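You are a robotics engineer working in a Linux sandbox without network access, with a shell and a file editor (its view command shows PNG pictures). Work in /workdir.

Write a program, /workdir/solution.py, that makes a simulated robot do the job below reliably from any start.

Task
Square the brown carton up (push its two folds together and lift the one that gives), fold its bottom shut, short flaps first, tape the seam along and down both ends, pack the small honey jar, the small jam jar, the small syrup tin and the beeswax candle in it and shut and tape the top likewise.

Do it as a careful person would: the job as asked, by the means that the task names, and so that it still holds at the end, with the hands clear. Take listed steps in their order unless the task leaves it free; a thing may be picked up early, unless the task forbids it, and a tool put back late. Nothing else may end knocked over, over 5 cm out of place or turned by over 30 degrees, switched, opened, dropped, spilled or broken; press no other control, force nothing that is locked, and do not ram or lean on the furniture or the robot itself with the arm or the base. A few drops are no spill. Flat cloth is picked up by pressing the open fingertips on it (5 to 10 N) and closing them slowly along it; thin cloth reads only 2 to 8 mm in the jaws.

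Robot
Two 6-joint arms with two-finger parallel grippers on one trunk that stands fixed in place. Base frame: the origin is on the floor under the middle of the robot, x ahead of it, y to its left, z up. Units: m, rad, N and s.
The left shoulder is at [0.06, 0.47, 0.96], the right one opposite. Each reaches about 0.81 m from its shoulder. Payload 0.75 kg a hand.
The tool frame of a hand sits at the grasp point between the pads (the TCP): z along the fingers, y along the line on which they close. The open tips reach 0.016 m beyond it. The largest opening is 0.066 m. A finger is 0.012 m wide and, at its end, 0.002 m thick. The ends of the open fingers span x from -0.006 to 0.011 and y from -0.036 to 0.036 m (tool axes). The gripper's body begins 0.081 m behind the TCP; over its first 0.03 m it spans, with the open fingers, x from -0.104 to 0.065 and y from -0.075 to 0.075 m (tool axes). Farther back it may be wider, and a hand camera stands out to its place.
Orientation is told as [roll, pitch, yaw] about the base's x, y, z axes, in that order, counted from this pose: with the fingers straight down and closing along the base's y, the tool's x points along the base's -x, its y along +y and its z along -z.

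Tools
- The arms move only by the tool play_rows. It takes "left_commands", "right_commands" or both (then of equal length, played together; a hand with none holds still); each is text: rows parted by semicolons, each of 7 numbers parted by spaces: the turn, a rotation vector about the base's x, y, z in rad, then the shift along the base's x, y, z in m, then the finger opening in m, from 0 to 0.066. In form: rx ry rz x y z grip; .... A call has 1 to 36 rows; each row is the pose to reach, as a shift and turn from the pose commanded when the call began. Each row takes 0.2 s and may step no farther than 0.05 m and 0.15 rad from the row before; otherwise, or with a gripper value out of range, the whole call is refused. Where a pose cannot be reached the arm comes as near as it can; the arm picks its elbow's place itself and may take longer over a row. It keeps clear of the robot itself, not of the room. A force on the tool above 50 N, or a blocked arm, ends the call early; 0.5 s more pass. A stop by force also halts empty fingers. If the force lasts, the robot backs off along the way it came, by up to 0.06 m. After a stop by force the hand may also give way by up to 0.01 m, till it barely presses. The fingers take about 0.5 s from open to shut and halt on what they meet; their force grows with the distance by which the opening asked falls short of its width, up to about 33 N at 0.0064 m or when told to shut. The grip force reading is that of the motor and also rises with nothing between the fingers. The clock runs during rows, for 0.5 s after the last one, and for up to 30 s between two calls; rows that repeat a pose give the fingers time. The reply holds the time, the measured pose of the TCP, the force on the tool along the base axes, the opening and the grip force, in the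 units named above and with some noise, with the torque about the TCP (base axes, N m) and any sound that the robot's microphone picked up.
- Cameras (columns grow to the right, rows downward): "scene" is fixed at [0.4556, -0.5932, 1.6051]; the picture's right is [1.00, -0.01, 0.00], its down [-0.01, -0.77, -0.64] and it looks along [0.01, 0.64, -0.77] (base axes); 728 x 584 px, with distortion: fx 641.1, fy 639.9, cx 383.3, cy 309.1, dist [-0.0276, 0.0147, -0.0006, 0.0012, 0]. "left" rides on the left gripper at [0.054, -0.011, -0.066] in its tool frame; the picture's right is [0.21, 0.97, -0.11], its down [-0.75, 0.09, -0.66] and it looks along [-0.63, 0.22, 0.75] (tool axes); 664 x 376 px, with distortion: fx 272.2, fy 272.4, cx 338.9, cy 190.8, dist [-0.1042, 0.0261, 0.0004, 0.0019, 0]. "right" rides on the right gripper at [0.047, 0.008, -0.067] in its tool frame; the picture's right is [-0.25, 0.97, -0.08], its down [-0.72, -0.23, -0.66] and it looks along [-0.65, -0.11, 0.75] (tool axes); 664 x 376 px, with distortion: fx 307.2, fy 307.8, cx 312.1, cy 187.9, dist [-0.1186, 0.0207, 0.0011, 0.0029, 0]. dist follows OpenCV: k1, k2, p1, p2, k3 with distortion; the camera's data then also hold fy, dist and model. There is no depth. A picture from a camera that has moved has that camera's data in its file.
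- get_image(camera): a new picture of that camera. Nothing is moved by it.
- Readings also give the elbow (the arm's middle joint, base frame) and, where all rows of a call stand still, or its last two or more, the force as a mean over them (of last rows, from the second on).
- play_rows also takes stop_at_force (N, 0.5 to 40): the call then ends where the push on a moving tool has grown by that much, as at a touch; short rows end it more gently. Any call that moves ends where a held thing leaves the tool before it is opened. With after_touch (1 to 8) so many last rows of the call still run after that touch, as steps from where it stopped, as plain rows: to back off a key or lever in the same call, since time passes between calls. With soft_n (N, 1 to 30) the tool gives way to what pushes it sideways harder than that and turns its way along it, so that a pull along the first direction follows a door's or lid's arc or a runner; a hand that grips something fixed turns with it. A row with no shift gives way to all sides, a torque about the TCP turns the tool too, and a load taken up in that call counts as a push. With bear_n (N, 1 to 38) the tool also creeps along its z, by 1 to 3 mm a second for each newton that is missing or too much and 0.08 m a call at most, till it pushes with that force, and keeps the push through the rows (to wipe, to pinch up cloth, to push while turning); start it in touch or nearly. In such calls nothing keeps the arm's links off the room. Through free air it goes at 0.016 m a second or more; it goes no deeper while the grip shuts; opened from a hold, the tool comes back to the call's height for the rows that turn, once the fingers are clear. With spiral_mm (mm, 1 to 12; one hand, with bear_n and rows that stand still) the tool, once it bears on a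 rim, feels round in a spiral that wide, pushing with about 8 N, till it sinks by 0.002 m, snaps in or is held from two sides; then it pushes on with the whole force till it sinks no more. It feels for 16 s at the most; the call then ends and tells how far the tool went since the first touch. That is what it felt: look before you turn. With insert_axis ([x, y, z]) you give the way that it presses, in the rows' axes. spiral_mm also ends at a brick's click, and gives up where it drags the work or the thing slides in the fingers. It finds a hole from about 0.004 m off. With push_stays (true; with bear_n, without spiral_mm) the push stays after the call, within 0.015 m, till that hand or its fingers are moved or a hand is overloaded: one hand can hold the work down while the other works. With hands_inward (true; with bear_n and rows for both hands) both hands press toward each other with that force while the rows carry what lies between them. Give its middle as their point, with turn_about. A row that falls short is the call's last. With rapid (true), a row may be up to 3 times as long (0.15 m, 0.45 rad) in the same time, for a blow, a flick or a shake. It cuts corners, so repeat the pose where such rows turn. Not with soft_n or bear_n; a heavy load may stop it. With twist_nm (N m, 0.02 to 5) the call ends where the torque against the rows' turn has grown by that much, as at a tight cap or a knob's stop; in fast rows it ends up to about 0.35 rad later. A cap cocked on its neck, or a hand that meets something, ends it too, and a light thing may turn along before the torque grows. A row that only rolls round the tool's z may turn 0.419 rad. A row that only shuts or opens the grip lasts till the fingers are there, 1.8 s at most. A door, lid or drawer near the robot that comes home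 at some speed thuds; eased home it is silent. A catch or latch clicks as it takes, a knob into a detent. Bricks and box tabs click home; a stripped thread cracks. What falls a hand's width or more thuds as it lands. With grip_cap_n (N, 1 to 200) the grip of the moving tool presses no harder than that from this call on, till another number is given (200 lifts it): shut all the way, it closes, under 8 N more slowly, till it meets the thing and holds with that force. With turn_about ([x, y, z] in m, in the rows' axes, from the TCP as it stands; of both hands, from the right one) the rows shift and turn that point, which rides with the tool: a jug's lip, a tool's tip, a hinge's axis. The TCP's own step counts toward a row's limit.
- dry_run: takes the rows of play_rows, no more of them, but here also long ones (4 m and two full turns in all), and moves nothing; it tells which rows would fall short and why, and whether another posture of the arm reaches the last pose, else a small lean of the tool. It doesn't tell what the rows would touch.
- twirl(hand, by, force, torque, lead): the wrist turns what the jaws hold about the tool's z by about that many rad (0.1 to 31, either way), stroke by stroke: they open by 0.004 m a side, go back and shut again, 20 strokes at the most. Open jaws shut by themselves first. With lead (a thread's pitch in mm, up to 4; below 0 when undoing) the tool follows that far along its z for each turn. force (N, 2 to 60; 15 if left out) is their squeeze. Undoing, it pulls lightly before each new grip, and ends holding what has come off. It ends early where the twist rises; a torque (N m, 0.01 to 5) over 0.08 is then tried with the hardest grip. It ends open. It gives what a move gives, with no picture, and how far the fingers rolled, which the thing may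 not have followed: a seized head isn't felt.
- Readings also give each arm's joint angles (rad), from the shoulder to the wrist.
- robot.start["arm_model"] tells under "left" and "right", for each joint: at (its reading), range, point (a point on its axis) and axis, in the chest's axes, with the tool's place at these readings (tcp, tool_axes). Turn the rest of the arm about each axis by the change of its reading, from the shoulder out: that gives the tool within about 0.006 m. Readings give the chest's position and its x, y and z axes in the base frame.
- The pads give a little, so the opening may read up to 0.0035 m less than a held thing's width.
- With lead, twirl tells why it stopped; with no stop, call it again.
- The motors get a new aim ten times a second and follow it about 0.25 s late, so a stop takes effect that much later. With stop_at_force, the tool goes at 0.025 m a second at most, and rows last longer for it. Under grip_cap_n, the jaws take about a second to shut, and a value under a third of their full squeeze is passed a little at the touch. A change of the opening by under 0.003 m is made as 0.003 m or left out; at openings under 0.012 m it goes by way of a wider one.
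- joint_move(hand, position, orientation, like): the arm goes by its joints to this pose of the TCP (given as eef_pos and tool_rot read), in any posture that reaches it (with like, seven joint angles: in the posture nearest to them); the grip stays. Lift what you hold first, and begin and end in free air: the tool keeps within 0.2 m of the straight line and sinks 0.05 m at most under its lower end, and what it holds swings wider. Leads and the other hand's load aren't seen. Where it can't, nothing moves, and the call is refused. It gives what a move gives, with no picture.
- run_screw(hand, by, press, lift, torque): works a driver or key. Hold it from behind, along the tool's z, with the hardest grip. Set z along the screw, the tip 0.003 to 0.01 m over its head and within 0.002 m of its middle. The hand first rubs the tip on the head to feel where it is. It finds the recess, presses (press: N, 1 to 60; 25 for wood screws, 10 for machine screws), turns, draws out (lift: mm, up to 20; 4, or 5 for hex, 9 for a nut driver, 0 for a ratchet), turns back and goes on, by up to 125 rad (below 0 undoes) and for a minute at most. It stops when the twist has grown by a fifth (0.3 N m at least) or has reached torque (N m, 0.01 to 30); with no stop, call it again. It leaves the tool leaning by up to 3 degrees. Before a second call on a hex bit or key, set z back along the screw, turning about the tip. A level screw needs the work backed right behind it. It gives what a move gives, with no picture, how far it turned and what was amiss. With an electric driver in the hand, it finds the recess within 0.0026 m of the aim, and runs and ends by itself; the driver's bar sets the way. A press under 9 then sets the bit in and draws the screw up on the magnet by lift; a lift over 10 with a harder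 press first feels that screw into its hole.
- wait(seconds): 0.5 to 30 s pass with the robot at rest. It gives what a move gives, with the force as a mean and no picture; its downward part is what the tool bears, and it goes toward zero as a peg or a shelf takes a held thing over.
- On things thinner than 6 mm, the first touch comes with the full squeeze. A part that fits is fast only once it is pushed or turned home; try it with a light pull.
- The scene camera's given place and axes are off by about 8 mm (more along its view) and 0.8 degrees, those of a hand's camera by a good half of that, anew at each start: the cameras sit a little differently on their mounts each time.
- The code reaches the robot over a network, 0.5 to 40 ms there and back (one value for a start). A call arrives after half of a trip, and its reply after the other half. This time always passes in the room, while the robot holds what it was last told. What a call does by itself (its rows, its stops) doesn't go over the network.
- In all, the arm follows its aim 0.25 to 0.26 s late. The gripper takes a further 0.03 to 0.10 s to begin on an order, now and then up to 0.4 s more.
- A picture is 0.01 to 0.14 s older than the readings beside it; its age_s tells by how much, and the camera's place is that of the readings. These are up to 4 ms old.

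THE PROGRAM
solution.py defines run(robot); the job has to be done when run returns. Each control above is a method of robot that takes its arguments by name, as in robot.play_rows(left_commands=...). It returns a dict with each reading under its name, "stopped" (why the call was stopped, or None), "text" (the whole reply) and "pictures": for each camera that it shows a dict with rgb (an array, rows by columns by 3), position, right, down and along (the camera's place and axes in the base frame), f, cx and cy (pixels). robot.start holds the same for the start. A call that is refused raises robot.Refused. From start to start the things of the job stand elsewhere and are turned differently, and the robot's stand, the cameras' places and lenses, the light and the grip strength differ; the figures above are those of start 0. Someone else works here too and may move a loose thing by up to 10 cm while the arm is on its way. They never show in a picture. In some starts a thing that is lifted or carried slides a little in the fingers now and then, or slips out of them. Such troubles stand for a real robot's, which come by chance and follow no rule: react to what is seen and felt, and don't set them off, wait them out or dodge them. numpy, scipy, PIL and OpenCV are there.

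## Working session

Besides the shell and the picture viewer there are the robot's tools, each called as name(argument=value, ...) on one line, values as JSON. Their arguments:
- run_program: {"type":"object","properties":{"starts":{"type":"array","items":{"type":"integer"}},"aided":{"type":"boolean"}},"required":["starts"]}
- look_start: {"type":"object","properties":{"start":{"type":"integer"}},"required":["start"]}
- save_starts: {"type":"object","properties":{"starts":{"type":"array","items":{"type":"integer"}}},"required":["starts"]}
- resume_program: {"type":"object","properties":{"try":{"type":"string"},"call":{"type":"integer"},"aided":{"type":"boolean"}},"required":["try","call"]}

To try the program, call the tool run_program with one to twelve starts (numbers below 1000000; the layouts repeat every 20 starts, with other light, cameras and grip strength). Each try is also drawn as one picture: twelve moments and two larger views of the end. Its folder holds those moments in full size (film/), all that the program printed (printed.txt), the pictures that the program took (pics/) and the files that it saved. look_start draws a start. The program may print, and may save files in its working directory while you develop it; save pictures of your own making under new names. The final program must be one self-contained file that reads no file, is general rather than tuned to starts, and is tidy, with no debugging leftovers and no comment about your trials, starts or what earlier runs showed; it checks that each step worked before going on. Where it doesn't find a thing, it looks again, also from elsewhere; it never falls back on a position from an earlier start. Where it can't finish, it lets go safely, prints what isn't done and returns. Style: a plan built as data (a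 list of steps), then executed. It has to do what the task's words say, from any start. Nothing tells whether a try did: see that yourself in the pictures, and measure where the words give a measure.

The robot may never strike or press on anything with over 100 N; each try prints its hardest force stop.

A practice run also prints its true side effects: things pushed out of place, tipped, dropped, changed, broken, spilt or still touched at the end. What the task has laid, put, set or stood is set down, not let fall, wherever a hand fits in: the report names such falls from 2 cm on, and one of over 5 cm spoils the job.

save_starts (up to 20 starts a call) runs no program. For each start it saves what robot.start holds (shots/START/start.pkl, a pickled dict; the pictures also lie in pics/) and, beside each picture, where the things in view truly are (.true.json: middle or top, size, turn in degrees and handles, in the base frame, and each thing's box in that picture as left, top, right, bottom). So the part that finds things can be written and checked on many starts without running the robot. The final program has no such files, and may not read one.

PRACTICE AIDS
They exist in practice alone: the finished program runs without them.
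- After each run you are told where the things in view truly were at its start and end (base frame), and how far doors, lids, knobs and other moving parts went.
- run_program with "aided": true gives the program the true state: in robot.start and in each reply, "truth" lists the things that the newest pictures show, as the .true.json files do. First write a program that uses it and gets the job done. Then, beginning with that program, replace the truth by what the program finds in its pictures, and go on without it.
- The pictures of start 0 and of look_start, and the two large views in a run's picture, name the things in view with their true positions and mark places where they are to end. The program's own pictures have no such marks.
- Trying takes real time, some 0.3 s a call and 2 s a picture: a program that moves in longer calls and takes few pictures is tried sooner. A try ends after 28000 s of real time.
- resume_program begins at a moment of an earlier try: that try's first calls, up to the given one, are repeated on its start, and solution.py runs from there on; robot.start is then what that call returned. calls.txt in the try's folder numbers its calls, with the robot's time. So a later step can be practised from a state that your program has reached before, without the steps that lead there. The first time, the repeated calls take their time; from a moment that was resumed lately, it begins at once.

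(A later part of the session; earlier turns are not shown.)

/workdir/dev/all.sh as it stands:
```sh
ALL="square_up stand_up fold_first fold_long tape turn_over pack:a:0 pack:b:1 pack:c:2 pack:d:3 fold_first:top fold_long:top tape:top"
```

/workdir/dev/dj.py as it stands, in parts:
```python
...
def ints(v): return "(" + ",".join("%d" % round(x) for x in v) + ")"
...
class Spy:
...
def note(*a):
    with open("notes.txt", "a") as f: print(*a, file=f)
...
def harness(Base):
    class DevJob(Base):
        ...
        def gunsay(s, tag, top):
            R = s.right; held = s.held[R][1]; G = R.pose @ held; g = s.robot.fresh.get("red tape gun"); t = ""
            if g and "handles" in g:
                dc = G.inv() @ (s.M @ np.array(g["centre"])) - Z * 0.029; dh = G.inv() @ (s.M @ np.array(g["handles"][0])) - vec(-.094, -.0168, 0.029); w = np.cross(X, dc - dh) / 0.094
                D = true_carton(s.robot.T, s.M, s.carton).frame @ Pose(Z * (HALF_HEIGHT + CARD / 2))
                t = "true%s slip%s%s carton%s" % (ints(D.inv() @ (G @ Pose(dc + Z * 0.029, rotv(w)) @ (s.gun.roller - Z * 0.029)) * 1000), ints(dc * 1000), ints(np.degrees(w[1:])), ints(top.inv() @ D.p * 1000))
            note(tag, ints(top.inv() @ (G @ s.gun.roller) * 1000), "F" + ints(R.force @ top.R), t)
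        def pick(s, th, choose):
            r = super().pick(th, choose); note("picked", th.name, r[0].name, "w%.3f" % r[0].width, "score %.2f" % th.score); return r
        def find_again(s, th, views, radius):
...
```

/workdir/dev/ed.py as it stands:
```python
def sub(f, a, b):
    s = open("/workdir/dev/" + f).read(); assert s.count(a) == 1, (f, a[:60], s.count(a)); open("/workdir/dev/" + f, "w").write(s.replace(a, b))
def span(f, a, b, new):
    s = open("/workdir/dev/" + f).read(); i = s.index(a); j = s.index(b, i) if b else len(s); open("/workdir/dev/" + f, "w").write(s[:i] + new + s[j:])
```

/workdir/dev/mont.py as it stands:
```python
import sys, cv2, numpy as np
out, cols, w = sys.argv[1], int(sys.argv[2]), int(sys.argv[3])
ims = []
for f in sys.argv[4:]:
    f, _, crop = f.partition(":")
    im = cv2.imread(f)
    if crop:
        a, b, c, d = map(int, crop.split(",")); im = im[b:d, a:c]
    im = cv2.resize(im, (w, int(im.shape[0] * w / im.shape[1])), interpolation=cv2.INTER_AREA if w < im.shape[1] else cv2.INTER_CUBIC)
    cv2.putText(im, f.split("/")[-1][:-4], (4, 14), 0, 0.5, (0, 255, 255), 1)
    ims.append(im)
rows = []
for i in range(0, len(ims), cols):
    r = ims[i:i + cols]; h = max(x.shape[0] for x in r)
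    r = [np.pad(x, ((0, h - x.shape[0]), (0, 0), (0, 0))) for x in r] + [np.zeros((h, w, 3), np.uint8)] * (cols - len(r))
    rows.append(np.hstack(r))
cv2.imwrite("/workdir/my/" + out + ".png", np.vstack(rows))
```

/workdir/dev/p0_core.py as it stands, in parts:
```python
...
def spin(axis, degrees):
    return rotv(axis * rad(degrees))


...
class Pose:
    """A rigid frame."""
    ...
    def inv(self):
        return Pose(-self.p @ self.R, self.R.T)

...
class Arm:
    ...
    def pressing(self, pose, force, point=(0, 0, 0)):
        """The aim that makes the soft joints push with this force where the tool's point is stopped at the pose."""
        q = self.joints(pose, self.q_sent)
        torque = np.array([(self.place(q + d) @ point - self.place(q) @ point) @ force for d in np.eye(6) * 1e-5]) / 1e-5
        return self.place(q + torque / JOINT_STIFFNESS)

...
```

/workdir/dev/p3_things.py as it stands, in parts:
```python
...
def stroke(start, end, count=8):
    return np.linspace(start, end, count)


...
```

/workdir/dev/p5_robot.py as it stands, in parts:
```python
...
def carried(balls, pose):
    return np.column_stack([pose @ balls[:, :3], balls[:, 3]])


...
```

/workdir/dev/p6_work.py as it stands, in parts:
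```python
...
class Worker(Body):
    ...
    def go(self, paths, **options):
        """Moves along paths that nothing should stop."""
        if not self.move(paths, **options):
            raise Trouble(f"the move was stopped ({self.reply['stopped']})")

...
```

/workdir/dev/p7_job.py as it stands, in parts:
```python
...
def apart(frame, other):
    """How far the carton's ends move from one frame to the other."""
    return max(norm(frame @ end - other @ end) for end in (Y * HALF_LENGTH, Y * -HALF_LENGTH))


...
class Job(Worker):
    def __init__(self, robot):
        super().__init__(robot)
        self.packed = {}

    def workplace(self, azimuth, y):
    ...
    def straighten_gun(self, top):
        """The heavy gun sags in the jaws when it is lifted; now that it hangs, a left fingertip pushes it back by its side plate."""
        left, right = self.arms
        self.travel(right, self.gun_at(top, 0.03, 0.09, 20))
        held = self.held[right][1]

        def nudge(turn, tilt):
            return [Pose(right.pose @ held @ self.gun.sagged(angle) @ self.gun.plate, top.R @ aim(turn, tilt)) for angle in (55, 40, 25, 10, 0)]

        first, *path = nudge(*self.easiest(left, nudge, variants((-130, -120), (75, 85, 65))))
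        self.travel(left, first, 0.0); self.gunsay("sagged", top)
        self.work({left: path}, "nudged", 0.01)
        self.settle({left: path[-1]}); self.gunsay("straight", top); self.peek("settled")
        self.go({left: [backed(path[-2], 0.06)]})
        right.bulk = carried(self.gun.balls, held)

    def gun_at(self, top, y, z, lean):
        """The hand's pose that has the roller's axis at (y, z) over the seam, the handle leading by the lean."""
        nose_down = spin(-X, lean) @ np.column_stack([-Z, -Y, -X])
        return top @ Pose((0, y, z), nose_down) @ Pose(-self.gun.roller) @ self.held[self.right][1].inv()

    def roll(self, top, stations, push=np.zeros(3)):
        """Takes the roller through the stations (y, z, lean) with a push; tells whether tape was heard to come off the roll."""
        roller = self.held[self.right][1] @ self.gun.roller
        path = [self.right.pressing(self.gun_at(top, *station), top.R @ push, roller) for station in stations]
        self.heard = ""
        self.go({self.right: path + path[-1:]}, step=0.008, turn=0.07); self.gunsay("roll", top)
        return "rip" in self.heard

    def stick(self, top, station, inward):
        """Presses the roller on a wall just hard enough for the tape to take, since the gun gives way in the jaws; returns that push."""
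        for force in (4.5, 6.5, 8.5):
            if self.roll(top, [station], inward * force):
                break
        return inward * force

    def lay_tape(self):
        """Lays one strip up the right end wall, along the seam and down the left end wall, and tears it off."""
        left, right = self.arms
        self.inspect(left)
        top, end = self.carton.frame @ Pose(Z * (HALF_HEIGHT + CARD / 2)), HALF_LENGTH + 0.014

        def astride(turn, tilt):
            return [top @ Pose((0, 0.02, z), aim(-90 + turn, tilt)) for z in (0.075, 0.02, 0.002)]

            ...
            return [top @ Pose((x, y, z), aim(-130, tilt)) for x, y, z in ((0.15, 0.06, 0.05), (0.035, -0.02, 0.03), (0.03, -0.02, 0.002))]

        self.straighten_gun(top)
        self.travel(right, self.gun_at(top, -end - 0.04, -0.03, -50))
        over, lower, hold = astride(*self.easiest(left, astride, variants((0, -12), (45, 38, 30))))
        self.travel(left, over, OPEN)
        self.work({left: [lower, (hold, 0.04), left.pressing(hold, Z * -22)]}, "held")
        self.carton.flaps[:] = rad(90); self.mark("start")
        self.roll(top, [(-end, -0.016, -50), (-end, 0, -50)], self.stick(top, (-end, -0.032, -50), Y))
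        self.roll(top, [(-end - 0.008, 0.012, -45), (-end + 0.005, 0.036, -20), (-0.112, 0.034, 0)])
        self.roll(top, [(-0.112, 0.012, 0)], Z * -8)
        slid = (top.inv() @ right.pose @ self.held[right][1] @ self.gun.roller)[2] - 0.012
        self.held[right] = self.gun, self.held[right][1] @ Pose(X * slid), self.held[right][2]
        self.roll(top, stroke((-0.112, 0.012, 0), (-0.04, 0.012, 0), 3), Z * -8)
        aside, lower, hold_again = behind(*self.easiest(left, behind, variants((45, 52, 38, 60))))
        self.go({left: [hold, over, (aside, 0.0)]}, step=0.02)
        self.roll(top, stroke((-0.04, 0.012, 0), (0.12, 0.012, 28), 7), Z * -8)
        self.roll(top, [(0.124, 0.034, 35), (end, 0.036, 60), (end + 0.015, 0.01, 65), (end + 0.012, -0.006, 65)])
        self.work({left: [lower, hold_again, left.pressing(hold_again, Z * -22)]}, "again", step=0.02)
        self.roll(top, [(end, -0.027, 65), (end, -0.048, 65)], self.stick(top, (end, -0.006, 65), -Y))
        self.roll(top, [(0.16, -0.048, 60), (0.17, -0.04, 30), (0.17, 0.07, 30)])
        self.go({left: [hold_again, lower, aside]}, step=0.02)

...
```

```bash
cd /workdir/dev
cat ed.py; cat > /tmp/e.py <<'E'
from ed import *
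f = "p7_job.py"
span(f, "    def roll(self, top", "    def lay_tape", '''    def shift_gun(self, give, slide=0.0):
        """Takes note that the gun stands turned in the jaws by that much; it walks out of them a little as it turns."""
        gun, held, width = self.held[self.right]
        turn, self.give, pivot = give - self.give, give, held.inv().p
        self.held[self.right] = gun, held @ Pose(pivot, spin(Z, turn)) @ Pose(X * (slide + 0.00027 * abs(turn)) - pivot), width

    def roll(self, top, stations, push=np.zeros(3)):
        """Takes the roller through the stations (y, z, lean) with a push; tells whether tape was heard to come off the roll.

        A push on a wall may turn the gun in the jaws; how far shows in how much they are pried apart.
        """
        right = self.right
        _, held, width = self.held[right]
        path = [right.pressing(self.gun_at(top, *station), top.R @ push, held @ self.gun.roller) for station in stations]
        self.heard = ""
        self.go({right: path + path[-1:]}, step=0.008, turn=0.07)
        self.shift_gun(math.copysign(np.interp(right.width - width, (0.0002, 0.001, 0.0042, 0.0083, 0.014), (0, 5, 16, 23.5, 32)), -stations[-1][0])); self.gunsay("roll", top)
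        return "rip" in self.heard

    def run_wall(self, top, first, *stations):
        """Presses the roller on an end wall just hard enough for the tape to take, and rolls it along."""
        force, inward = 4.5, Y * -np.sign(first[0])
        for _ in range(9):
            give = self.give
            if self.roll(top, [first], inward * force) or force > 8:
                break
            force += 2 * (abs(self.give - give) < 2)
        for station in stations:
            self.roll(top, [station], inward * force)
        self.shift_gun(0)

''')
sub(f, "        self.roll(top, [(-end, -0.016, -50), (-end, 0, -50)], self.stick(top, (-end, -0.032, -50), Y))\n", "        self.run_wall(top, *stroke((-end, -0.036, -50), (-end, -0.002, -50), 3))\n")
sub(f, "        self.roll(top, [(end, -0.027, 65), (end, -0.048, 65)], self.stick(top, (end, -0.006, 65), -Y))\n", "        self.run_wall(top, *stroke((end, -0.006, 65), (end, -0.048, 65), 3))\n")
sub(f, '''        slid = (top.inv() @ right.pose @ self.held[right][1] @ self.gun.roller)[2] - 0.012
        self.held[right] = self.gun, self.held[right][1] @ Pose(X * slid), self.held[right][2]
''', '''        self.shift_gun(self.give, (top.inv() @ right.pose @ self.held[right][1] @ self.gun.roller)[2] - 0.012)
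''')
sub(f, "        right.bulk = carried(self.gun.balls, held)\n", "        right.bulk, self.held[right] = carried(self.gun.balls, held), (self.gun, held, right.width)\n")
sub(f, "        self.packed = {}\n", "        self.packed, self.give = {}, 0.0\n")
sub("dj.py", 'note(tag, ints(top.inv() @ (G @ s.gun.roller) * 1000), "F" + ints(R.force @ top.R), t)', 'note(tag, ints(top.inv() @ (G @ s.gun.roller) * 1000), "F" + ints(R.force @ top.R), t, "g%.0f" % s.give)')
E
PYTHONPATH=. python3 /tmp/e.py; . ./all.sh; python3 mj.py "$ALL" 5; ./mkd survey $ALL
```

```text
def sub(f, a, b):
    s = open("/workdir/dev/" + f).read(); assert s.count(a) == 1, (f, a[:60], s.count(a)); open("/workdir/dev/" + f, "w").write(s.replace(a, b))
def span(f, a, b, new):
    s = open("/workdir/dev/" + f).read(); i = s.index(a); j = s.index(b, i) if b else len(s); open("/workdir/dev/" + f, "w").write(s[:i] + new + s[j:])
5 ok 740s/11s jam(39,18)(50,32) tap(40,-54)(39,-54) hon(50,-43)(45,-12) jam(50,32)(37,-2) syr(57,20)(37,5) can(27,-39)(45,-5) tap(39,-54)(39,-54)
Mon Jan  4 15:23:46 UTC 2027
```

```bash
cd /workdir/dev; cat > /tmp/e.py <<'E'
from ed import *
f = "p7_job.py"
sub(f, "        right.bulk, self.held[right] = carried(self.gun.balls, held), (self.gun, held, right.width)\n", "        right.bulk, self.held[right], self.give = carried(self.gun.balls, held), (self.gun, held, right.width), 0.0\n")
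sub("dj.py", '"score %.2f" % th.score); return r', '"score %.2f" % th.score, s.reply[r[0].name + "_gripper_force"]); return r')
E
PYTHONPATH=. python3 /tmp/e.py; . ./all.sh; ./mkd survey $ALL
```

```text
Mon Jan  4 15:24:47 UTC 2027
```

run_program(starts=[200,206,213,218,201,212], aided=true)

```text
start 200: the program ran to its end; ended at 238 s after 142 calls; force stops 0; side effects: gift carton back bottom is still touched; gift carton right bottom is still touched; gift carton left bottom is still touched; picture: runs/093_start200/film.png
truly, at the start (base frame, m): brown carton middle [0.456, 0.081, 0.743], turned -80.0 degrees; small honey jar middle [0.403, 0.283, 0.775], turned 103.0 degrees; brown carton inside top [0.412, 0.073, 0.829], turned -80.0 degrees; small jam jar middle [0.425, -0.256, 0.772], turned 124.0 degrees; small syrup tin middle [0.517, 0.371, 0.776], turned 4.0 degrees; beeswax candle middle [0.571, -0.24, 0.769], turned -100.0 degrees; brown carton left bottom flap middle [0.362, 0.101, 0.75], turned to 0.0 degrees (shut 90.0, open 0.0); brown carton left wall middle [0.451, 0.116, 0.75], turned to 2.0 degrees (shut 90.0, open 0.0); brown carton back bottom flap middle [0.392, -0.102, 0.753], turned to 0.0 degrees (shut 90.0, open 0.0); brown carton right bottom flap middle [0.402, -0.136, 0.746], turned to -0.0 degrees (shut 90.0, open 0.0); brown carton front bottom flap middle [0.364, 0.065, 0.743], turned to 0.0 degrees (shut 90.0, open 0.0); brown carton left top flap middle [0.539, 0.131, 0.75], turned to 0.0 degrees (shut 90.0, open 0.0); brown carton back wall middle [0.485, -0.087, 0.753], turned to 178.0 degrees (shut 90.0, open 0.0); brown carton right wall middle [0.491, -0.121, 0.746], turned to 2.0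 degrees (shut 90.0, open 0.0); brown carton front top flap middle [0.549, 0.097, 0.743], turned to 0.0 degrees (shut 90.0, open 0.0); brown carton back top flap middle [0.577, -0.071, 0.753], turned to 0.0 degrees (shut 90.0, open 0.0)
truly, at the end (base frame, m): brown carton middle [0.35, -0.032, 0.881], turned -82.0 degrees; small honey jar middle [0.323, 0.39, 0.775], turned 103.0 degrees; small jam jar middle [0.501, -0.36, 0.772], turned 124.0 degrees; small syrup tin middle [0.517, 0.371, 0.776], turned 4.0 degrees; beeswax candle middle [0.564, -0.305, 0.769], turned -100.0 degrees; brown carton right bottom flap middle [0.45, -0.113, 0.949], turned to 55.8 degrees (shut 90.0, open 0.0); brown carton back bottom flap middle [0.524, -0.022, 0.975], turned to -1.3 degrees (shut 90.0, open 0.0); brown carton left bottom flap middle [0.423, 0.062, 0.961], turned to 45.7 degrees (shut 90.0, open 0.0); brown carton right wall middle [0.453, -0.146, 0.877], turned to 86.4 degrees (shut 90.0, open 0.0); brown carton back wall middle [0.523, -0.019, 0.881], turned to 93.6 degrees (shut 90.0, open 0.0); brown carton front bottom flap middle [0.349, -0.035, 0.975], turned to -1.5 degrees (shut 90.0, open 0.0); brown carton left wall middle [0.421, 0.095, 0.885], turned to 86.4 degrees (shut 90.0, open 0.0); brown carton right top flap middle [0.452, -0.142, 0.787], turned to 1.3 degrees (shut 90.0, open 0.0); brown carton back top flap middle [0.522, -0.016, 0.788], turned to 1.1 degrees (shut 90.0, open 0.0); brown carton left top flap middle [0.421, 0.098, 0.795], turned to -0.0 degrees (shut 90.0, open 0.0); brown carton front top flap middle [0.347, -0.029, 0.788], turned to -3.2 degrees (shut 90.0, open 0.0)
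truly, parts that move: brown carton left bottom flap turns from 90 (shut) to 0 (open) degrees: 0 at the start, 0 to 73.7 on the way, 45.7 at the end; brown carton left wall turns from 90 (shut) to 0 (open) degrees: 2 at the start, 2 to 97.2 on the way, 86.4 at the end; brown carton back bottom flap turns from 90 (shut) to 0 (open) degrees: 0 at the start, -3.9 to 0.9 on the way, -1.3 at the end; brown carton right bottom flap turns from 90 (shut) to 0 (open) degrees: -0 at the start, -0 to 55.8 on the way, 55.8 at the end; brown carton front bottom flap turns from 90 (shut) to 0 (open) degrees: 0 at the start, -5.3 to 1.3 on the way, -1.5 at the end; brown carton left top flap turns from 90 (shut) to 0 (open) degrees: 0 at the start, 0 to 0 on the way, -0 at the end; brown carton back wall turns from 90 (shut) to 0 (open) degrees: 178 at the start, 82.8 to 178 on the way, 93.6 at the end; brown carton right wall turns from 90 (shut) to 0 (open) degrees: 2 at the start, 2 to 97.2 on the way, 86.4 at the end
TROUBLE fold_long the move was stopped (stopped in row 15 (right hand): the arm was blocked; the commanded pose is now the measured one) [1568, 1436, 1060]

start 206: the program ran to its end; ended at 543 s after 269 calls; force stops 0; side effects: gift jam is still touched; gift carton back top is still touched; gift carton right top is still touched; picture: runs/093_start206/film.png
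truly, at the start (base frame, m): brown carton middle [0.445, 0.125, 0.74], turned -86.0 degrees; small honey jar middle [0.679, -0.189, 0.773], turned 143.0 degrees; brown carton inside top [0.4, 0.122, 0.827], turned -86.0 degrees; small jam jar middle [0.532, -0.221, 0.77], turned 24.0 degrees; small syrup tin middle [0.412, 0.323, 0.774], turned 88.0 degrees; beeswax candle middle [0.334, 0.426, 0.768], turned -19.0 degrees; brown carton back bottom flap middle [0.363, -0.051, 0.75], turned to 0.0 degrees (shut 90.0, open 0.0); brown carton back wall middle [0.457, -0.045, 0.75], turned to 178.0 degrees (shut 90.0, open 0.0); brown carton front bottom flap middle [0.351, 0.118, 0.74], turned to 0.0 degrees (shut 90.0, open 0.0); brown carton back top flap middle [0.55, -0.038, 0.75], turned to 0.0 degrees (shut 90.0, open 0.0); brown carton left bottom flap middle [0.352, 0.153, 0.747], turned to 0.0 degrees (shut 90.0, open 0.0); brown carton left wall middle [0.442, 0.16, 0.747], turned to 2.0 degrees (shut 90.0, open 0.0); brown carton left top flap middle [0.532, 0.166, 0.747], turned to 0.0 degrees (shut 90.0, open 0.0); brown carton front top flap middle [0.538, 0.131, 0.74], turned to 0.0 degrees (shut 90.0, open 0.0); carton leaflet middle [0.773, 0.175, 0.871], turned -85.0 degrees
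truly, at the end (base frame, m): brown carton middle [0.496, -0.071, 0.832], turned -89.0 degrees; small honey jar middle [0.449, -0.156, 0.786], turned 66.0 degrees; brown carton inside top [0.408, -0.056, 0.793], turned -89.0 degrees; small jam jar middle [0.378, -0.11, 0.809], turned -155.0 degrees; small syrup tin middle [0.283, 0.334, 0.774], turned 87.0 degrees; beeswax candle middle [0.334, 0.426, 0.768], turned -19.0 degrees; brown carton back wall middle [0.323, -0.081, 0.834], turned to 92.0 degrees (shut 90.0, open 0.0); brown carton back bottom flap middle [0.364, -0.06, 0.787], turned to 90.2 degrees (shut 90.0, open 0.0); brown carton right bottom flap middle [0.408, -0.13, 0.759], turned to 89.9 degrees (shut 90.0, open 0.0); brown carton right top flap middle [0.412, -0.184, 0.865], turned to 54.6 degrees (shut 90.0, open 0.0); brown carton right wall middle [0.412, -0.188, 0.785], turned to 88.0 degrees (shut 90.0, open 0.0); brown carton front bottom flap middle [0.451, -0.052, 0.787], turned to 90.2 degrees (shut 90.0, open 0.0); brown carton back top flap middle [0.325, -0.118, 0.92], turned to -0.7 degrees (shut 90.0, open 0.0); brown carton left bottom flap middle [0.408, 0.015, 0.821], turned to 90.0 degrees (shut 90.0, open 0.0); brown carton front top flap middle [0.499, -0.108, 0.919], turned to -0.3 degrees (shut 90.0, open 0.0); brown carton left wall middle [0.407, 0.036, 0.881], turned to 88.0 degrees (shut 90.0, open 0.0)
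truly, parts that move: brown carton back bottom flap turns from 90 (shut) to 0 (open) degrees: 0 at the start, -0.9 to 90.3 on the way, 90.2 at the end; brown carton back wall turns from 90 (shut) to 0 (open) degrees: 178 at the start, 83.6 to 178 on the way, 92 at the end; brown carton front bottom flap turns from 90 (shut) to 0 (open) degrees: 0 at the start, -0.5 to 90.3 on the way, 90.2 at the end; brown carton back top flap turns from 90 (shut) to 0 (open) degrees: 0 at the start, -1.8 to 3.6 on the way, -0.7 at the end; brown carton left bottom flap turns from 90 (shut) to 0 (open) degrees: 0 at the start, 0 to 149.6 on the way, 90 at the end; brown carton left wall turns from 90 (shut) to 0 (open) degrees: 2 at the start, 2 to 96.4 on the way, 88 at the end; brown carton left top flap turns from 90 (shut) to 0 (open) degrees: 0 at the start, 0 to 0 on the way, -0 at the end; brown carton front top flap turns from 90 (shut) to 0 (open) degrees: 0 at the start, -2.6 to 3.4 on the way, -0.3 at the end
TROUBLE pack:b:1 something is under the jam jar [1783, 1254]

start 213: the program ran to its end; ended at 551 s after 274 calls; force stops 1, the hardest at 58 N; side effects: gift jam is still touched; gift carton back top is still touched; picture: runs/093_start213/film.png
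truly, at the start (base frame, m): brown carton middle [0.444, 0.042, 0.735], turned -107.0 degrees; small honey jar middle [0.374, -0.336, 0.767], turned 171.0 degrees; brown carton inside top [0.402, 0.055, 0.821], turned -107.0 degrees; small jam jar middle [0.673, -0.358, 0.764], turned -95.0 degrees; small syrup tin middle [0.667, 0.221, 0.768], turned -142.0 degrees; beeswax candle middle [0.449, 0.247, 0.763], turned 96.0 degrees; brown carton back bottom flap middle [0.305, -0.094, 0.745], turned to 0.0 degrees (shut 90.0, open 0.0); brown carton back wall middle [0.395, -0.121, 0.745], turned to 178.0 degrees (shut 90.0, open 0.0); brown carton back top flap middle [0.485, -0.148, 0.745], turned to 0.0 degrees (shut 90.0, open 0.0); brown carton left bottom flap middle [0.368, 0.101, 0.742], turned to 0.0 degrees (shut 90.0, open 0.0); brown carton front bottom flap middle [0.355, 0.069, 0.735], turned to 0.0 degrees (shut 90.0, open 0.0); brown carton left wall middle [0.455, 0.075, 0.742], turned to 2.0 degrees (shut 90.0, open 0.0); brown carton front top flap middle [0.534, 0.014, 0.735], turned to 0.0 degrees (shut 90.0, open 0.0); brown carton left top flap middle [0.541, 0.049, 0.742], turned to 0.0 degrees (shut 90.0, open 0.0)
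truly, at the end (base frame, m): brown carton middle [0.501, -0.049, 0.785], turned -90.0 degrees; small honey jar middle [0.45, -0.125, 0.774], turned 35.0 degrees; brown carton inside top [0.415, -0.049, 0.741], turned -90.0 degrees; small jam jar middle [0.393, -0.108, 0.823], turned 103.0 degrees; small syrup tin middle [0.667, 0.221, 0.768], turned -142.0 degrees; beeswax candle middle [0.565, 0.315, 0.763], turned 96.0 degrees; brown carton right top flap middle [0.414, -0.173, 0.875], turned to 0.1 degrees (shut 90.0, open 0.0); brown carton right wall middle [0.414, -0.173, 0.785], turned to 88.6 degrees (shut 90.0, open 0.0); brown carton back top flap middle [0.332, -0.052, 0.879], turned to 6.4 degrees (shut 90.0, open 0.0); brown carton back wall middle [0.328, -0.052, 0.785], turned to 91.4 degrees (shut 90.0, open 0.0); brown carton right bottom flap middle [0.413, -0.129, 0.739], turned to 89.9 degrees (shut 90.0, open 0.0); brown carton back bottom flap middle [0.371, -0.053, 0.735], turned to 90.2 degrees (shut 90.0, open 0.0); brown carton front top flap middle [0.501, -0.049, 0.879], turned to -0.1 degrees (shut 90.0, open 0.0); brown carton front bottom flap middle [0.458, -0.049, 0.735], turned to 90.2 degrees (shut 90.0, open 0.0); brown carton left bottom flap middle [0.416, 0.028, 0.739], turned to 89.9 degrees (shut 90.0, open 0.0); brown carton left top flap middle [0.415, 0.071, 0.875], turned to 0.0 degrees (shut 90.0, open 0.0)
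truly, parts that move: brown carton back bottom flap turns from 90 (shut) to 0 (open) degrees: 0 at the start, -1.8 to 90.3 on the way, 90.2 at the end; brown carton back wall turns from 90 (shut) to 0 (open) degrees: 178 at the start, 83.1 to 178 on the way, 91.4 at the end; brown carton back top flap turns from 90 (shut) to 0 (open) degrees: 0 at the start, -1.6 to 6.4 on the way, 6.4 at the end; brown carton left bottom flap turns from 90 (shut) to 0 (open) degrees: 0 at the start, 0 to 149.1 on the way, 89.9 at the end; brown carton front bottom flap turns from 90 (shut) to 0 (open) degrees: 0 at the start, -4 to 90.3 on the way, 90.2 at the end; brown carton left wall turns from 90 (shut) to 0 (open) degrees: 2 at the start, 2 to 96.9 on the way, 88.6 at the end; brown carton front top flap turns from 90 (shut) to 0 (open) degrees: 0 at the start, -0.6 to 2.2 on the way, -0.1 at the end; brown carton left top flap turns from 90 (shut) to 0 (open) degrees: 0 at the start, 0 to 0 on the way, 0 at the end
TROUBLE pack:b:1 something is under the jam jar [1783, 1254]

start 218: the program ran to its end; ended at 566 s after 274 calls; force stops 1, the hardest at 53 N; side effects: gift jam is still touched; picture: runs/093_start218/film.png
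truly, at the start (base frame, m): brown carton middle [0.432, 0.033, 0.738], turned -85.0 degrees; small honey jar middle [0.64, 0.285, 0.771], turned -42.0 degrees; brown carton inside top [0.388, 0.029, 0.825], turned -85.0 degrees; small jam jar middle [0.405, -0.379, 0.768], turned -94.0 degrees; small syrup tin middle [0.581, -0.296, 0.772], turned 60.0 degrees; beeswax candle middle [0.412, 0.337, 0.765], turned 126.0 degrees; brown carton left bottom flap middle [0.339, 0.06, 0.745], turned to 0.0 degrees (shut 90.0, open 0.0); brown carton front bottom flap middle [0.339, 0.024, 0.738], turned to 0.0 degrees (shut 90.0, open 0.0); brown carton left wall middle [0.429, 0.068, 0.745], turned to 2.0 degrees (shut 90.0, open 0.0); brown carton left top flap middle [0.519, 0.076, 0.745], turned to 0.0 degrees (shut 90.0, open 0.0); brown carton back bottom flap middle [0.354, -0.145, 0.748], turned to 0.0 degrees (shut 90.0, open 0.0); brown carton front top flap middle [0.526, 0.041, 0.738], turned to 0.0 degrees (shut 90.0, open 0.0); brown carton right bottom flap middle [0.361, -0.179, 0.741], turned to -0.0 degrees (shut 90.0, open 0.0); brown carton back wall middle [0.448, -0.136, 0.748], turned to 178.0 degrees (shut 90.0, open 0.0); brown carton right wall middle [0.451, -0.172, 0.741], turned to 2.0 degrees (shut 90.0, open 0.0); brown carton back top flap middle [0.541, -0.128, 0.748], turned to 0.0 degrees (shut 90.0, open 0.0)
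truly, at the end (base frame, m): brown carton middle [0.494, -0.044, 0.789], turned -89.0 degrees; small honey jar middle [0.447, -0.119, 0.778], turned -56.0 degrees; brown carton inside top [0.407, -0.045, 0.744], turned -89.0 degrees; small jam jar middle [0.38, -0.113, 0.805], turned 58.0 degrees; small syrup tin middle [0.581, -0.296, 0.772], turned 60.0 degrees; beeswax candle middle [0.477, 0.333, 0.765], turned 127.0 degrees; brown carton right wall middle [0.408, -0.17, 0.789], turned to 87.9 degrees (shut 90.0, open 0.0); brown carton right top flap middle [0.409, -0.169, 0.879], turned to 0.2 degrees (shut 90.0, open 0.0); brown carton right bottom flap middle [0.407, -0.126, 0.742], turned to 89.9 degrees (shut 90.0, open 0.0); brown carton back wall middle [0.32, -0.052, 0.789], turned to 92.1 degrees (shut 90.0, open 0.0); brown carton back top flap middle [0.321, -0.052, 0.883], turned to 0.7 degrees (shut 90.0, open 0.0); brown carton back bottom flap middle [0.364, -0.051, 0.739], turned to 90.2 degrees (shut 90.0, open 0.0); brown carton front bottom flap middle [0.451, -0.044, 0.739], turned to 90.2 degrees (shut 90.0, open 0.0); brown carton front top flap middle [0.495, -0.044, 0.883], turned to -1.2 degrees (shut 90.0, open 0.0); brown carton left bottom flap middle [0.408, 0.031, 0.742], turned to 89.9 degrees (shut 90.0, open 0.0); brown carton left wall middle [0.406, 0.074, 0.789], turned to 87.9 degrees (shut 90.0, open 0.0)
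truly, parts that move: brown carton left bottom flap turns from 90 (shut) to 0 (open) degrees: 0 at the start, 0 to 149.6 on the way, 89.9 at the end; brown carton front bottom flap turns from 90 (shut) to 0 (open) degrees: 0 at the start, -2.6 to 90.3 on the way, 90.2 at the end; brown carton left wall turns from 90 (shut) to 0 (open) degrees: 2 at the start, 2 to 95.1 on the way, 87.9 at the end; brown carton left top flap turns from 90 (shut) to 0 (open) degrees: 0 at the start, 0 to 0 on the way, -0 at the end; brown carton back bottom flap turns from 90 (shut) to 0 (open) degrees: 0 at the start, -1.4 to 90.3 on the way, 90.2 at the end; brown carton front top flap turns from 90 (shut) to 0 (open) degrees: 0 at the start, -1.2 to 1.8 on the way, -1.2 at the end; brown carton right bottom flap turns from 90 (shut) to 0 (open) degrees: -0 at the start, -0 to 103.8 on the way, 89.9 at the end; brown carton back wall turns from 90 (shut) to 0 (open) degrees: 178 at the start, 84.9 to 178 on the way, 92.1 at the end
TROUBLE pack:b:1 something is under the jam jar [1783, 1254]

start 201: the program ran to its end; ended at 576 s after 284 calls; force stops 0; side effects: gift jam is still touched; gift carton back top is still touched; picture: runs/093_start201/film.png
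truly, at the start (base frame, m): brown carton middle [0.487, 0.015, 0.733], turned -91.0 degrees; small honey jar middle [0.301, -0.303, 0.765], turned -161.0 degrees; brown carton inside top [0.443, 0.015, 0.819], turned -91.0 degrees; small jam jar middle [0.469, 0.222, 0.762], turned 89.0 degrees; small syrup tin middle [0.363, 0.241, 0.766], turned 18.0 degrees; beeswax candle middle [0.487, -0.315, 0.76], turned 67.0 degrees; brown carton back bottom flap middle [0.391, -0.154, 0.742], turned to 0.0 degrees (shut 90.0, open 0.0); brown carton back wall middle [0.485, -0.155, 0.742], turned to 178.0 degrees (shut 90.0, open 0.0); brown carton left bottom flap middle [0.398, 0.051, 0.74], turned to 0.0 degrees (shut 90.0, open 0.0); brown carton front bottom flap middle [0.394, 0.016, 0.733], turned to 0.0 degrees (shut 90.0, open 0.0); brown carton left wall middle [0.488, 0.05, 0.74], turned to 2.0 degrees (shut 90.0, open 0.0); brown carton back top flap middle [0.579, -0.156, 0.742], turned to 0.0 degrees (shut 90.0, open 0.0)
truly, at the end (base frame, m): brown carton middle [0.495, 0.049, 0.783], turned -91.0 degrees; small honey jar middle [0.441, -0.026, 0.772], turned 48.0 degrees; small jam jar middle [0.381, -0.027, 0.833], turned -60.0 degrees; small syrup tin middle [0.316, 0.359, 0.766], turned 17.0 degrees; beeswax candle middle [0.553, -0.347, 0.76], turned 66.0 degrees; brown carton right top flap middle [0.406, -0.074, 0.873], turned to 0.2 degrees (shut 90.0, open 0.0); brown carton right wall middle [0.405, -0.074, 0.783], turned to 87.9 degrees (shut 90.0, open 0.0); brown carton back top flap middle [0.326, 0.047, 0.877], turned to 6.7 degrees (shut 90.0, open 0.0); brown carton back wall middle [0.321, 0.047, 0.783], turned to 92.1 degrees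 (shut 90.0, open 0.0); brown carton right bottom flap middle [0.405, -0.03, 0.736], turned to 89.9 degrees (shut 90.0, open 0.0); brown carton front top flap middle [0.495, 0.049, 0.877], turned to -0.1 degrees (shut 90.0, open 0.0); brown carton back bottom flap middle [0.364, 0.046, 0.733], turned to 90.2 degrees (shut 90.0, open 0.0); brown carton front bottom flap middle [0.452, 0.05, 0.733], turned to 90.2 degrees (shut 90.0, open 0.0); brown carton left top flap middle [0.41, 0.17, 0.873], turned to 0.0 degrees (shut 90.0, open 0.0); brown carton left wall middle [0.41, 0.17, 0.783], turned to 87.9 degrees (shut 90.0, open 0.0); carton leaflet middle [0.748, 0.006, 0.864], turned -97.0 degrees
truly, parts that move: brown carton back bottom flap turns from 90 (shut) to 0 (open) degrees: 0 at the start, -1.1 to 90.3 on the way, 90.2 at the end; brown carton back wall turns from 90 (shut) to 0 (open) degrees: 178 at the start, 85.2 to 178 on the way, 92.1 at the end; brown carton left bottom flap turns from 90 (shut) to 0 (open) degrees: 0 at the start, 0 to 132.9 on the way, 89.9 at the end; brown carton front bottom flap turns from 90 (shut) to 0 (open) degrees: 0 at the start, -1.2 to 90.3 on the way, 90.2 at the end; brown carton left wall turns from 90 (shut) to 0 (open) degrees: 2 at the start, 2 to 94.8 on the way, 87.9 at the end; brown carton back top flap turns from 90 (shut) to 0 (open) degrees: 0 at the start, -2.5 to 6.7 on the way, 6.7 at the end; brown carton right bottom flap turns from 90 (shut) to 0 (open) degrees: -0 at the start, -0 to 98.7 on the way, 89.9 at the end; brown carton left top flap turns from 90 (shut) to 0 (open) degrees: 0 at the start, 0 to 0 on the way, 0 at the end
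TROUBLE pack:b:1 the left hand is held up [1783, 1250, 296]

start 212: the program ran to its end; ended at 512 s after 250 calls; force stops 1, the hardest at 50 N; side effects: gift honey is still touched; picture: runs/093_start212/film.png
truly, at the start (base frame, m): brown carton middle [0.47, -0.013, 0.735], turned -87.0 degrees; small honey jar middle [0.598, 0.182, 0.767], turned -10.0 degrees; brown carton inside top [0.426, -0.016, 0.822], turned -87.0 degrees; small jam jar middle [0.678, -0.377, 0.764], turned 4.0 degrees; small syrup tin middle [0.472, -0.345, 0.769], turned -77.0 degrees; beeswax candle middle [0.684, 0.158, 0.763], turned -61.0 degrees; brown carton back bottom flap middle [0.387, -0.188, 0.745], turned to 0.0 degrees (shut 90.0, open 0.0); brown carton back wall middle [0.481, -0.183, 0.745], turned to 178.0 degrees (shut 90.0, open 0.0); brown carton back top flap middle [0.574, -0.177, 0.745], turned to 0.0 degrees (shut 90.0, open 0.0); brown carton front bottom flap middle [0.377, -0.019, 0.735], turned to 0.0 degrees (shut 90.0, open 0.0); brown carton left bottom flap middle [0.378, 0.016, 0.742], turned to 0.0 degrees (shut 90.0, open 0.0); brown carton left wall middle [0.468, 0.022, 0.742], turned to 2.0 degrees (shut 90.0, open 0.0); brown carton front top flap middle [0.564, -0.007, 0.735], turned to 0.0 degrees (shut 90.0, open 0.0); red tape gun middle [0.601, -0.524, 0.762], turned 54.0 degrees; brown carton left top flap middle [0.558, 0.027, 0.742], turned to 0.0 degrees (shut 90.0, open 0.0)
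truly, at the end (base frame, m): brown carton middle [0.544, 0.093, 0.786], turned -90.0 degrees; small honey jar middle [0.597, 0.238, 0.77], turned -10.0 degrees; small jam jar middle [0.678, -0.377, 0.764], turned 4.0 degrees; small syrup tin middle [0.577, -0.376, 0.769], turned -75.0 degrees; beeswax candle middle [0.684, 0.158, 0.763], turned -61.0 degrees; brown carton left wall middle [0.458, 0.212, 0.786], turned to 87.9 degrees (shut 90.0, open 0.0); brown carton left top flap middle [0.458, 0.212, 0.876], turned to -0.0 degrees (shut 90.0, open 0.0); brown carton front top flap middle [0.544, 0.093, 0.88], turned to 0.0 degrees (shut 90.0, open 0.0); brown carton back bottom flap middle [0.413, 0.088, 0.735], turned to 90.2 degrees (shut 90.0, open 0.0); brown carton right bottom flap middle [0.455, 0.012, 0.739], turned to 89.9 degrees (shut 90.0, open 0.0); brown carton back wall middle [0.37, 0.088, 0.786], turned to 92.1 degrees (shut 90.0, open 0.0); brown carton back top flap middle [0.37, 0.088, 0.88], turned to 0.4 degrees (shut 90.0, open 0.0); brown carton right wall middle [0.456, -0.032, 0.786], turned to 87.9 degrees (shut 90.0, open 0.0); brown carton right top flap middle [0.456, -0.032, 0.876], turned to 0.0 degrees (shut 90.0, open 0.0); red tape gun middle [0.6, -0.521, 0.762], turned 54.0 degrees
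truly, parts that move: brown carton back bottom flap turns from 90 (shut) to 0 (open) degrees: 0 at the start, -1.1 to 90.3 on the way, 90.2 at the end; brown carton back wall turns from 90 (shut) to 0 (open) degrees: 178 at the start, 84.1 to 178 on the way, 92.1 at the end; brown carton back top flap turns from 90 (shut) to 0 (open) degrees: 0 at the start, -0.7 to 1.7 on the way, 0.4 at the end; brown carton front bottom flap turns from 90 (shut) to 0 (open) degrees: 0 at the start, 0 to 90.3 on the way, 90.2 at the end; brown carton left bottom flap turns from 90 (shut) to 0 (open) degrees: 0 at the start, 0 to 140.9 on the way, 89.9 at the end; brown carton left wall turns from 90 (shut) to 0 (open) degrees: 2 at the start, 2 to 95.9 on the way, 87.9 at the end; brown carton front top flap turns from 90 (shut) to 0 (open) degrees: 0 at the start, -0.9 to 1.9 on the way, 0 at the end; brown carton left top flap turns from 90 (shut) to 0 (open) degrees: 0 at the start, 0 to 0 on the way, -0 at the end
TROUBLE pack:a:0 the move was stopped (stopped in row 4 (left hand): the force on the tool passed its limit at 50 N (the readings are from after the stop); the commanded pose is now the measured one) [1780, 1075, 1060]
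```

```bash
cd /workdir/dev; grep -h "picked tape" ../runs/093_*/notes.txt | cut -d' ' -f8 | tr '\n' ' '; echo; for s in 201 206 212 213 218; do echo == $s; sed -n '/MARK turn_over/,$p' ../runs/093_start$s/notes.txt | grep -v "^easiest [ld]\|^pinch\|^dragged\|^guess\|^    " | cut -c1-150 | tr '\n' ';'; echo; done; ./tp 93 201 213
```

```text
28.0 33.0 33.1 33.6 33.3 
== 201
MARK turn_over call 228 t=472.1;easiest packing 0.2 0.012 right (36,-70,0);easiest packing 0.2 0.012 right (36,-70,0);again 2 True ho0.79/70(0,1);picked honey jar right w0.051 score 0.79 28.2;put honey jar (-2,-2,0);MARK pack:a:0 call 258 t=527.7;easiest packing 2.0 0.003 left (-36,-70,0);easiest packing 2.0 0.003 left (-36,-70,0);again 2 True ja0.99/90(0,-1);picked jam jar left w0.051 score 0.99 27.9;TROUBLE the left hand is held up;
== 206
MARK turn_over call 219 t=453.0;easiest packing 0.5 0.012 right (36,-70,0);easiest packing 0.5 0.012 right (36,-70,0);again 2 True ho0.72/100(1,-1);picked honey jar right w0.051 score 0.72 33.1;put honey jar (-1,-1,0);MARK pack:a:0 call 249 t=504.0;easiest packing 2.0 0.004 right (-36,-70,0);easiest packing 2.0 0.004 right (-36,-70,0);again 2 True ja0.69/85(2,-1);picked jam jar right w0.051 score 0.69 32.5;put jam jar (6,10,31);TROUBLE something is under the jam jar;
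== 212
MARK turn_over call 228 t=477.0;easiest packing 0.4 0.011 left (36,-70,0);easiest packing 0.4 0.011 left (36,-70,0);again 2 True ho0.97/99(0,0);picked honey jar left w0.051 score 0.97 32.9;TEXT 250 stopped in row 4 (left hand): the force on the tool passed its limit at 50 N (the readings are from after the stop); the commanded pose is no;TROUBLE the move was stopped (stopped in row 4 (left hand): the force on the tool passed its limit at 50 N (the readings are from after the stop); the;
== 213
MARK turn_over call 216 t=445.0;easiest packing 0.2 0.012 right (36,-70,0);easiest packing 0.2 0.012 right (36,-70,0);again 2 True ho0.72/44(-1,1);picked honey jar right w0.051 score 0.72 33.9;put honey jar (-1,-2,0);MARK pack:a:0 call 246 t=500.4;easiest packing 2.1 0.004 right (-36,-70,0);easiest packing 2.1 0.004 right (-36,-70,0);again 2 False ja0.56/249(-1,-1);again 3 True ja0.83/139(0,-1);easiest packing 2.1 0.004 right (-36,-70,0);again 2 True ja0.64/82(0,-1);picked jam jar right w0.051 score 0.64 32.3;TEXT 273 stopped in row 2 (right hand): the force on the tool passed its limit at 58 N (the readings are from after the stop); the commanded pose is n;put jam jar (16,17,51);TROUBLE something is under the jam jar;
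== 218
MARK turn_over call 218 t=465.5;easiest packing 0.2 0.012 left (36,-70,0);easiest packing 0.2 0.012 left (36,-70,0);again 2 True ho1.02/105(0,-1);picked honey jar left w0.050 score 1.02 33.1;put honey jar (1,1,1);MARK pack:a:0 call 247 t=516.6;easiest packing 1.8 0.004 right (-36,-70,0);easiest packing 1.8 0.004 right (-36,-70,0);again 2 True ja0.64/38(1,1);picked jam jar right w0.050 score 0.64 32.8;TEXT 273 stopped in row 2 (right hand): the force on the tool passed its limit at 53 N (the readings are from after the stop); the commanded pose is n;put jam jar (9,9,30);TROUBLE something is under the jam jar;
== 093_start201;MARK gun call 171 t=313.0;sagged (3,30,95) true(4,29,92) (3,-1,2)(1,1) c(0,0,0) g0;straight (3,30,95) true(4,28,93) (2,-1,2)(1,1) c(0,0,0) g0;(-5,-136,-42) (2,2,1)(1,0) c(5,2,0) g0;[rip] (-7,-136,-45) (2,2,2)(1,1) c(5,2,0) g0;[rip] (-4,-136,-29) (2,2,2)(1,1) c(5,2,0) g0;[rip] (-6,-136,-11) (2,2,2)(1,1) c(5,2,0) g0;(-3,-116,30) (2,1,3)(1,1) c(5,2,0) g0;[rip] (-6,-118,10) (2,1,2)(1,1) c(5,2,0) g0;[rip, rip] (-7,-51,10) (1,1,2)(1,1) c(5,2,0) g0;[rip, rip, rip, rip] (-5,111,11) (1,0,3)(0,1) c(2,1,0) g-0;(1,146,-2) (0,-2,3)(1,2) c(2,1,0) g-0;[rip] (-4,136,-11) (1,-2,3)(1,0) c(5,2,0) g-0;[rip] (-6,135,-25) (1,-3,3)(0,0) c(5,2,0) g-0;[rip] (-7,135,-48) (2,-3,4)(0,0) c(5,2,0) g-0;[snap] (-2,170,66) (1,-3,4)(1,0) c(5,2,0) g-0;put tape gun (-1,-2,-2);TROUBLE the left hand is held up;== 093_start213;MARK gun call 158 t=289.0;sagged (1,30,95) true(0,25,93) (3,3,1)(0,0) c(0,0,0) g0;straight (2,32,95) true(0,27,93) (4,3,1)(0,1) c(0,0,0) g0;(-2,-136,-42) (3,2,1)(0,1) c(1,3,0) g0;[rip] (-4,-136,-42) (2,1,1)(-1,0) c(1,3,0) g0;[rip] (-4,-135,-28) (3,2,1)(0,0) c(1,3,0) g0;[rip] (-3,-136,-12) (3,2,1)(0,1) c(1,3,0) g0;(-2,-116,29) (3,2,2)(-1,1) c(1,3,0) g0;[rip] (-5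,-117,10) (4,1,2)(-1,1) c(1,3,0) g0;[rip, rip] (-6,-51,10) (1,2,1)(-1,1) c(1,3,0) g0;[rip, rip, rip, rip] (-3,112,11) (1,3,1)(0,1) c(1,3,0) g-0;(0,142,-1) (2,2,1)(0,0) c(1,3,0) g-0;[rip] (-5,136,-8) (1,2,2)(0,0) c(1,4,0) g-0;[rip] (-2,135,-22) (1,2,2)(0,0) c(1,4,0) g-0;[rip] (-1,136,-45) (1,1,2)(0,0) c(1,4,0) g-0;[snap] (0,165,67) (1,2,1)(-1,-1) c(1,4,0) g-0;put tape gun (-2,-1,-2);TEXT 273 stopped in row 2 (right hand): the force on the tool passed its limit at 58 N (the readings are from after the stop); the commanded pose is now the measured one;TROUBLE something is under the jam jar;
```

```bash
cd /workdir/dev; sed -n 55,110p p3_things.py; cat p5_robot.py; ls ../runs/093_start201/film
```

```text
        """Points on the edges that show from the eye, each with the ways along the edge and out from it."""
        along = np.roll(self.corners, -1, axis=0) - self.corners
        middles = self.corners + along / 2
        along /= np.linalg.norm(along, axis=1, keepdims=True)
        out = np.cross(along, Z)
        facing = np.sum((eye - middles) * out, axis=1) > 0
        rows = [np.hstack([middles + Z * self.high, along, out])[facing | (eye[2] > self.high)],
                np.hstack([middles + Z * self.low, along, out])[facing | (eye[2] < self.low)]]
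        for i in np.flatnonzero(facing != np.roll(facing, 1)):
            rows += [np.r_[self.corners[i] + Z * z, Z, out[i]] for z in np.arange(self.low + 0.004, self.high - 0.002, 0.006)]
        return np.vstack(rows)


class Thing:
    """Something that stands on the table. Probes (colour, weight, points) find it; its parts' edges place it exactly."""

    def __init__(self, name, probes, parts=(), yaws=(0,), rim=None):
        self.name, self.probes, self.parts, self.yaws, self.rim = name, probes, parts, yaws, rim
        self.place = None

    @property
    def frame(self):
        return table_frame(self.place)

    def solids(self):
        return [part.solid(self.frame) for part in self.parts]


class Leaflet(Thing):
    """The leaning board; its place is the middle of its lower edge."""

    def solids(self):
        return [Solid(self.frame @ Pose(R=spin(Y, 36)) @ Pose((0.05, 0, 0.165)), (0.05, 0.22, 0.165))]


class Item(Thing):
    """Something to pack. Its first part is its body; the rim is that of the part which shows most from above."""

    weight, vantage = 1.3, Pose(Z * -0.08)

    def __init__(self, name, colour, top_weight, parts, yaws=(0,), rim=0):
        probes = [(colour, 0.4, ring(0.018, 0.03)), (colour, top_weight, ring(0.014, 0.062)), (colour, -0.3, ring(0.045, 0.03))]
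        super().__init__(name, probes, parts, yaws, parts[rim])
        size, self.height = parts[0].size, parts[-1].high
        self.is_round = len(size) == 1
        self.balls = vec(*((side * (size[0] - size[-1]) * 0.6, 0, z, size[-1] / 2)
                           for side in (-1, 1) for z in (size[-1] / 2, self.height - size[-1] / 2)))

    def grips(self):
        """Ways to hold it: the fingertips' pose in its frame, its width there, and a cost."""
        turns = range(0, 360, 15 if self.is_round else 90)
        return [(Pose(Z * (self.rim.high - 0.01), aim(turn, tilt, roll)) @ TIP, self.parts[0].size[0 if turn % 180 else -1],
                 abs(tilt - 15) / 100 + roll / 1000 + 0.1 * (turn % 180 and not self.is_round))
                for turn in turns for tilt in (5, 15, 22, 30, 42) for roll in (0, 180)]




# ---------------------------------------------------------------- keeping clear

FINGER_BALLS = vec((0, 0, -0.005, 0.005), (0, 0.003, -0.025, 0.011), (0, 0.006, -0.05, 0.016), (0, 0.008, -0.075, 0.022))
HAND_BALLS = vec((0, -0.058, -0.103, 0.018), (0, -0.025, -0.103, 0.022), (0, 0.025, -0.103, 0.022), (0, 0.058, -0.103, 0.018),
                 (-0.088, 0, -0.131, 0.03), (-0.05, 0, -0.145, 0.022), (0.048, 0, -0.085, 0.018),
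                 (0, 0, -0.135, 0.036), (0, 0, -0.18, 0.036), (0, 0, -0.216, 0.036))
STAND = Solid(Pose((0, 0, 0.4)), (0.18, 0.62, 0.435))


def carried(balls, pose):
    return np.column_stack([pose @ balls[:, :3], balls[:, 3]])


def hand_balls(pose, opening):
    """The hand as rows of (x, y, z, radius)."""
    finger = FINGER_BALLS + (0, opening / 2, 0, 0)
    return carried(np.vstack([finger, finger * (1, -1, 1, 1), HAND_BALLS]), pose)


def arm_balls(arm, q, opening):
    """The hand, what it holds, and the links."""
    pose = arm.place(q)
    wrist = pose @ vec(0, 0, -0.216)
    elbow = arm.shoulder + rotv(Z * q[0]) @ vec(math.sin(q[1] + CRANK), 0, math.cos(q[1] + CRANK)) * UPPER_ARM
    links = np.column_stack([stroke(wrist, elbow, 7)[1:], np.full(6, 0.034)])
    return np.vstack([hand_balls(pose, opening), carried(arm.bulk, pose), links])


def gaps(balls, solids):
    """How near the balls come to each solid."""
    return np.array([np.min(solid.distance(balls[:, :3]) - balls[:, 3]) for solid in solids])


def gap(balls, solids):
    return gaps(balls, solids).min(initial=1.0)


class Balls:
    """Balls as an obstacle."""

    def __init__(self, balls):
        self.balls = balls

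    def distance(self, points):
        return np.min(np.linalg.norm(points[:, None] - self.balls[:, :3], axis=-1) - self.balls[:, 3], axis=1)


def ease(arm, pose, near=RELAXED):
    """How far the joints stay from their ends, and the wrist from straight, at this pose; below 0 it is out of reach."""
    q = arm.joints(pose, near)
    return min(np.min(q - JOINT_LOW), np.min(JOINT_HIGH - q), q[4] * np.sign(near[4]) - LEAST_BEND - 0.04)


def route(arm, end, opening, solids, margin=0.02):
    """Postures that lead the arm from its aim to the end posture by straight ways of the joints, clear of the solids."""
    start = arm.q_sent
    needed = np.minimum.reduce([gaps(arm_balls(arm, q, opening), solids) - 0.004 for q in (start, end)] + [np.full(len(solids), margin)])
    stops = []
    for q in (start, end):
        pose = arm.place(q)
        inward = unit((arm.shoulder - pose.p) * (1, 1, 0))
        for shift in (pose.R[:, 2] * -0.05, Z * 0.04, Z * 0.1 + inward * 0.02, Z * 0.18 + inward * 0.06, Z * 0.1 + inward * 0.12,
                      Z * 0.26 + inward * 0.12):
            stops.append(arm.joints(pose + shift, q))
        stops += [np.r_[q[0], lift, elbow, q[3:]] for lift, elbow in ((-0.6, 2.1), (-0.4, 1.6), (-0.9, 2.0))]
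    nodes = [start, end] + [q for q in stops if np.all((q > JOINT_LOW) & (q < JOINT_HIGH)) and q[4] * np.sign(start[4]) > 0.2]

    def is_clear(a, b):
        between = np.linspace(a, b, 3 + int(np.sum(np.abs(b - a) * JOINT_SWEEP) / 0.02))
        return np.all(gaps(np.vstack([arm_balls(arm, q, opening) for q in between]), solids) >= needed)

    def length(i, j):
        return norm((nodes[i] - nodes[j]) * JOINT_SWEEP) + 0.02

    queue, reached = [(0.0, 0.0, [0])], set()
    while queue:
        _, so_far, path = heapq.heappop(queue)
        if path[-1] in reached or (len(path) > 1 and not is_clear(nodes[path[-2]], nodes[path[-1]])):
            continue
        if path[-1] == 1:
            return [nodes[i] for i in path[1:]]
        reached.add(path[-1])
        for i in set(range(len(nodes))) - reached:
            heapq.heappush(queue, (so_far + length(path[-1], i) + length(i, 1), so_far + length(path[-1], i), path + [i]))
    return None
00_0s.png
01_21s.png
02_89s.png
03_105s.png
04_145s.png
05_196s.png
06_258s.png
07_316s.png
08_442s.png
09_496s.png
10_534s.png
11_576s.png
```

```bash
cd /workdir/dev; python3 - <<'E'
import cv2,glob,numpy as np
for s in (201,213,206,218):
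    f=sorted(glob.glob(f'/workdir/runs/093_start{s}/film/*'))[-1]; print(cv2.imread(f).shape, cv2.imread(f'/workdir/runs/093_start{s}/film.png').shape)
E
python3 mont.py a 2 560 $(for s in 201 213 206 218; do ls ../runs/093_start$s/film/11*; done)
```

```text
(400, 640, 3) (1000, 1280, 3)
(400, 640, 3) (1000, 1280, 3)
(400, 640, 3) (1000, 1280, 3)
(400, 640, 3) (1000, 1280, 3)
```

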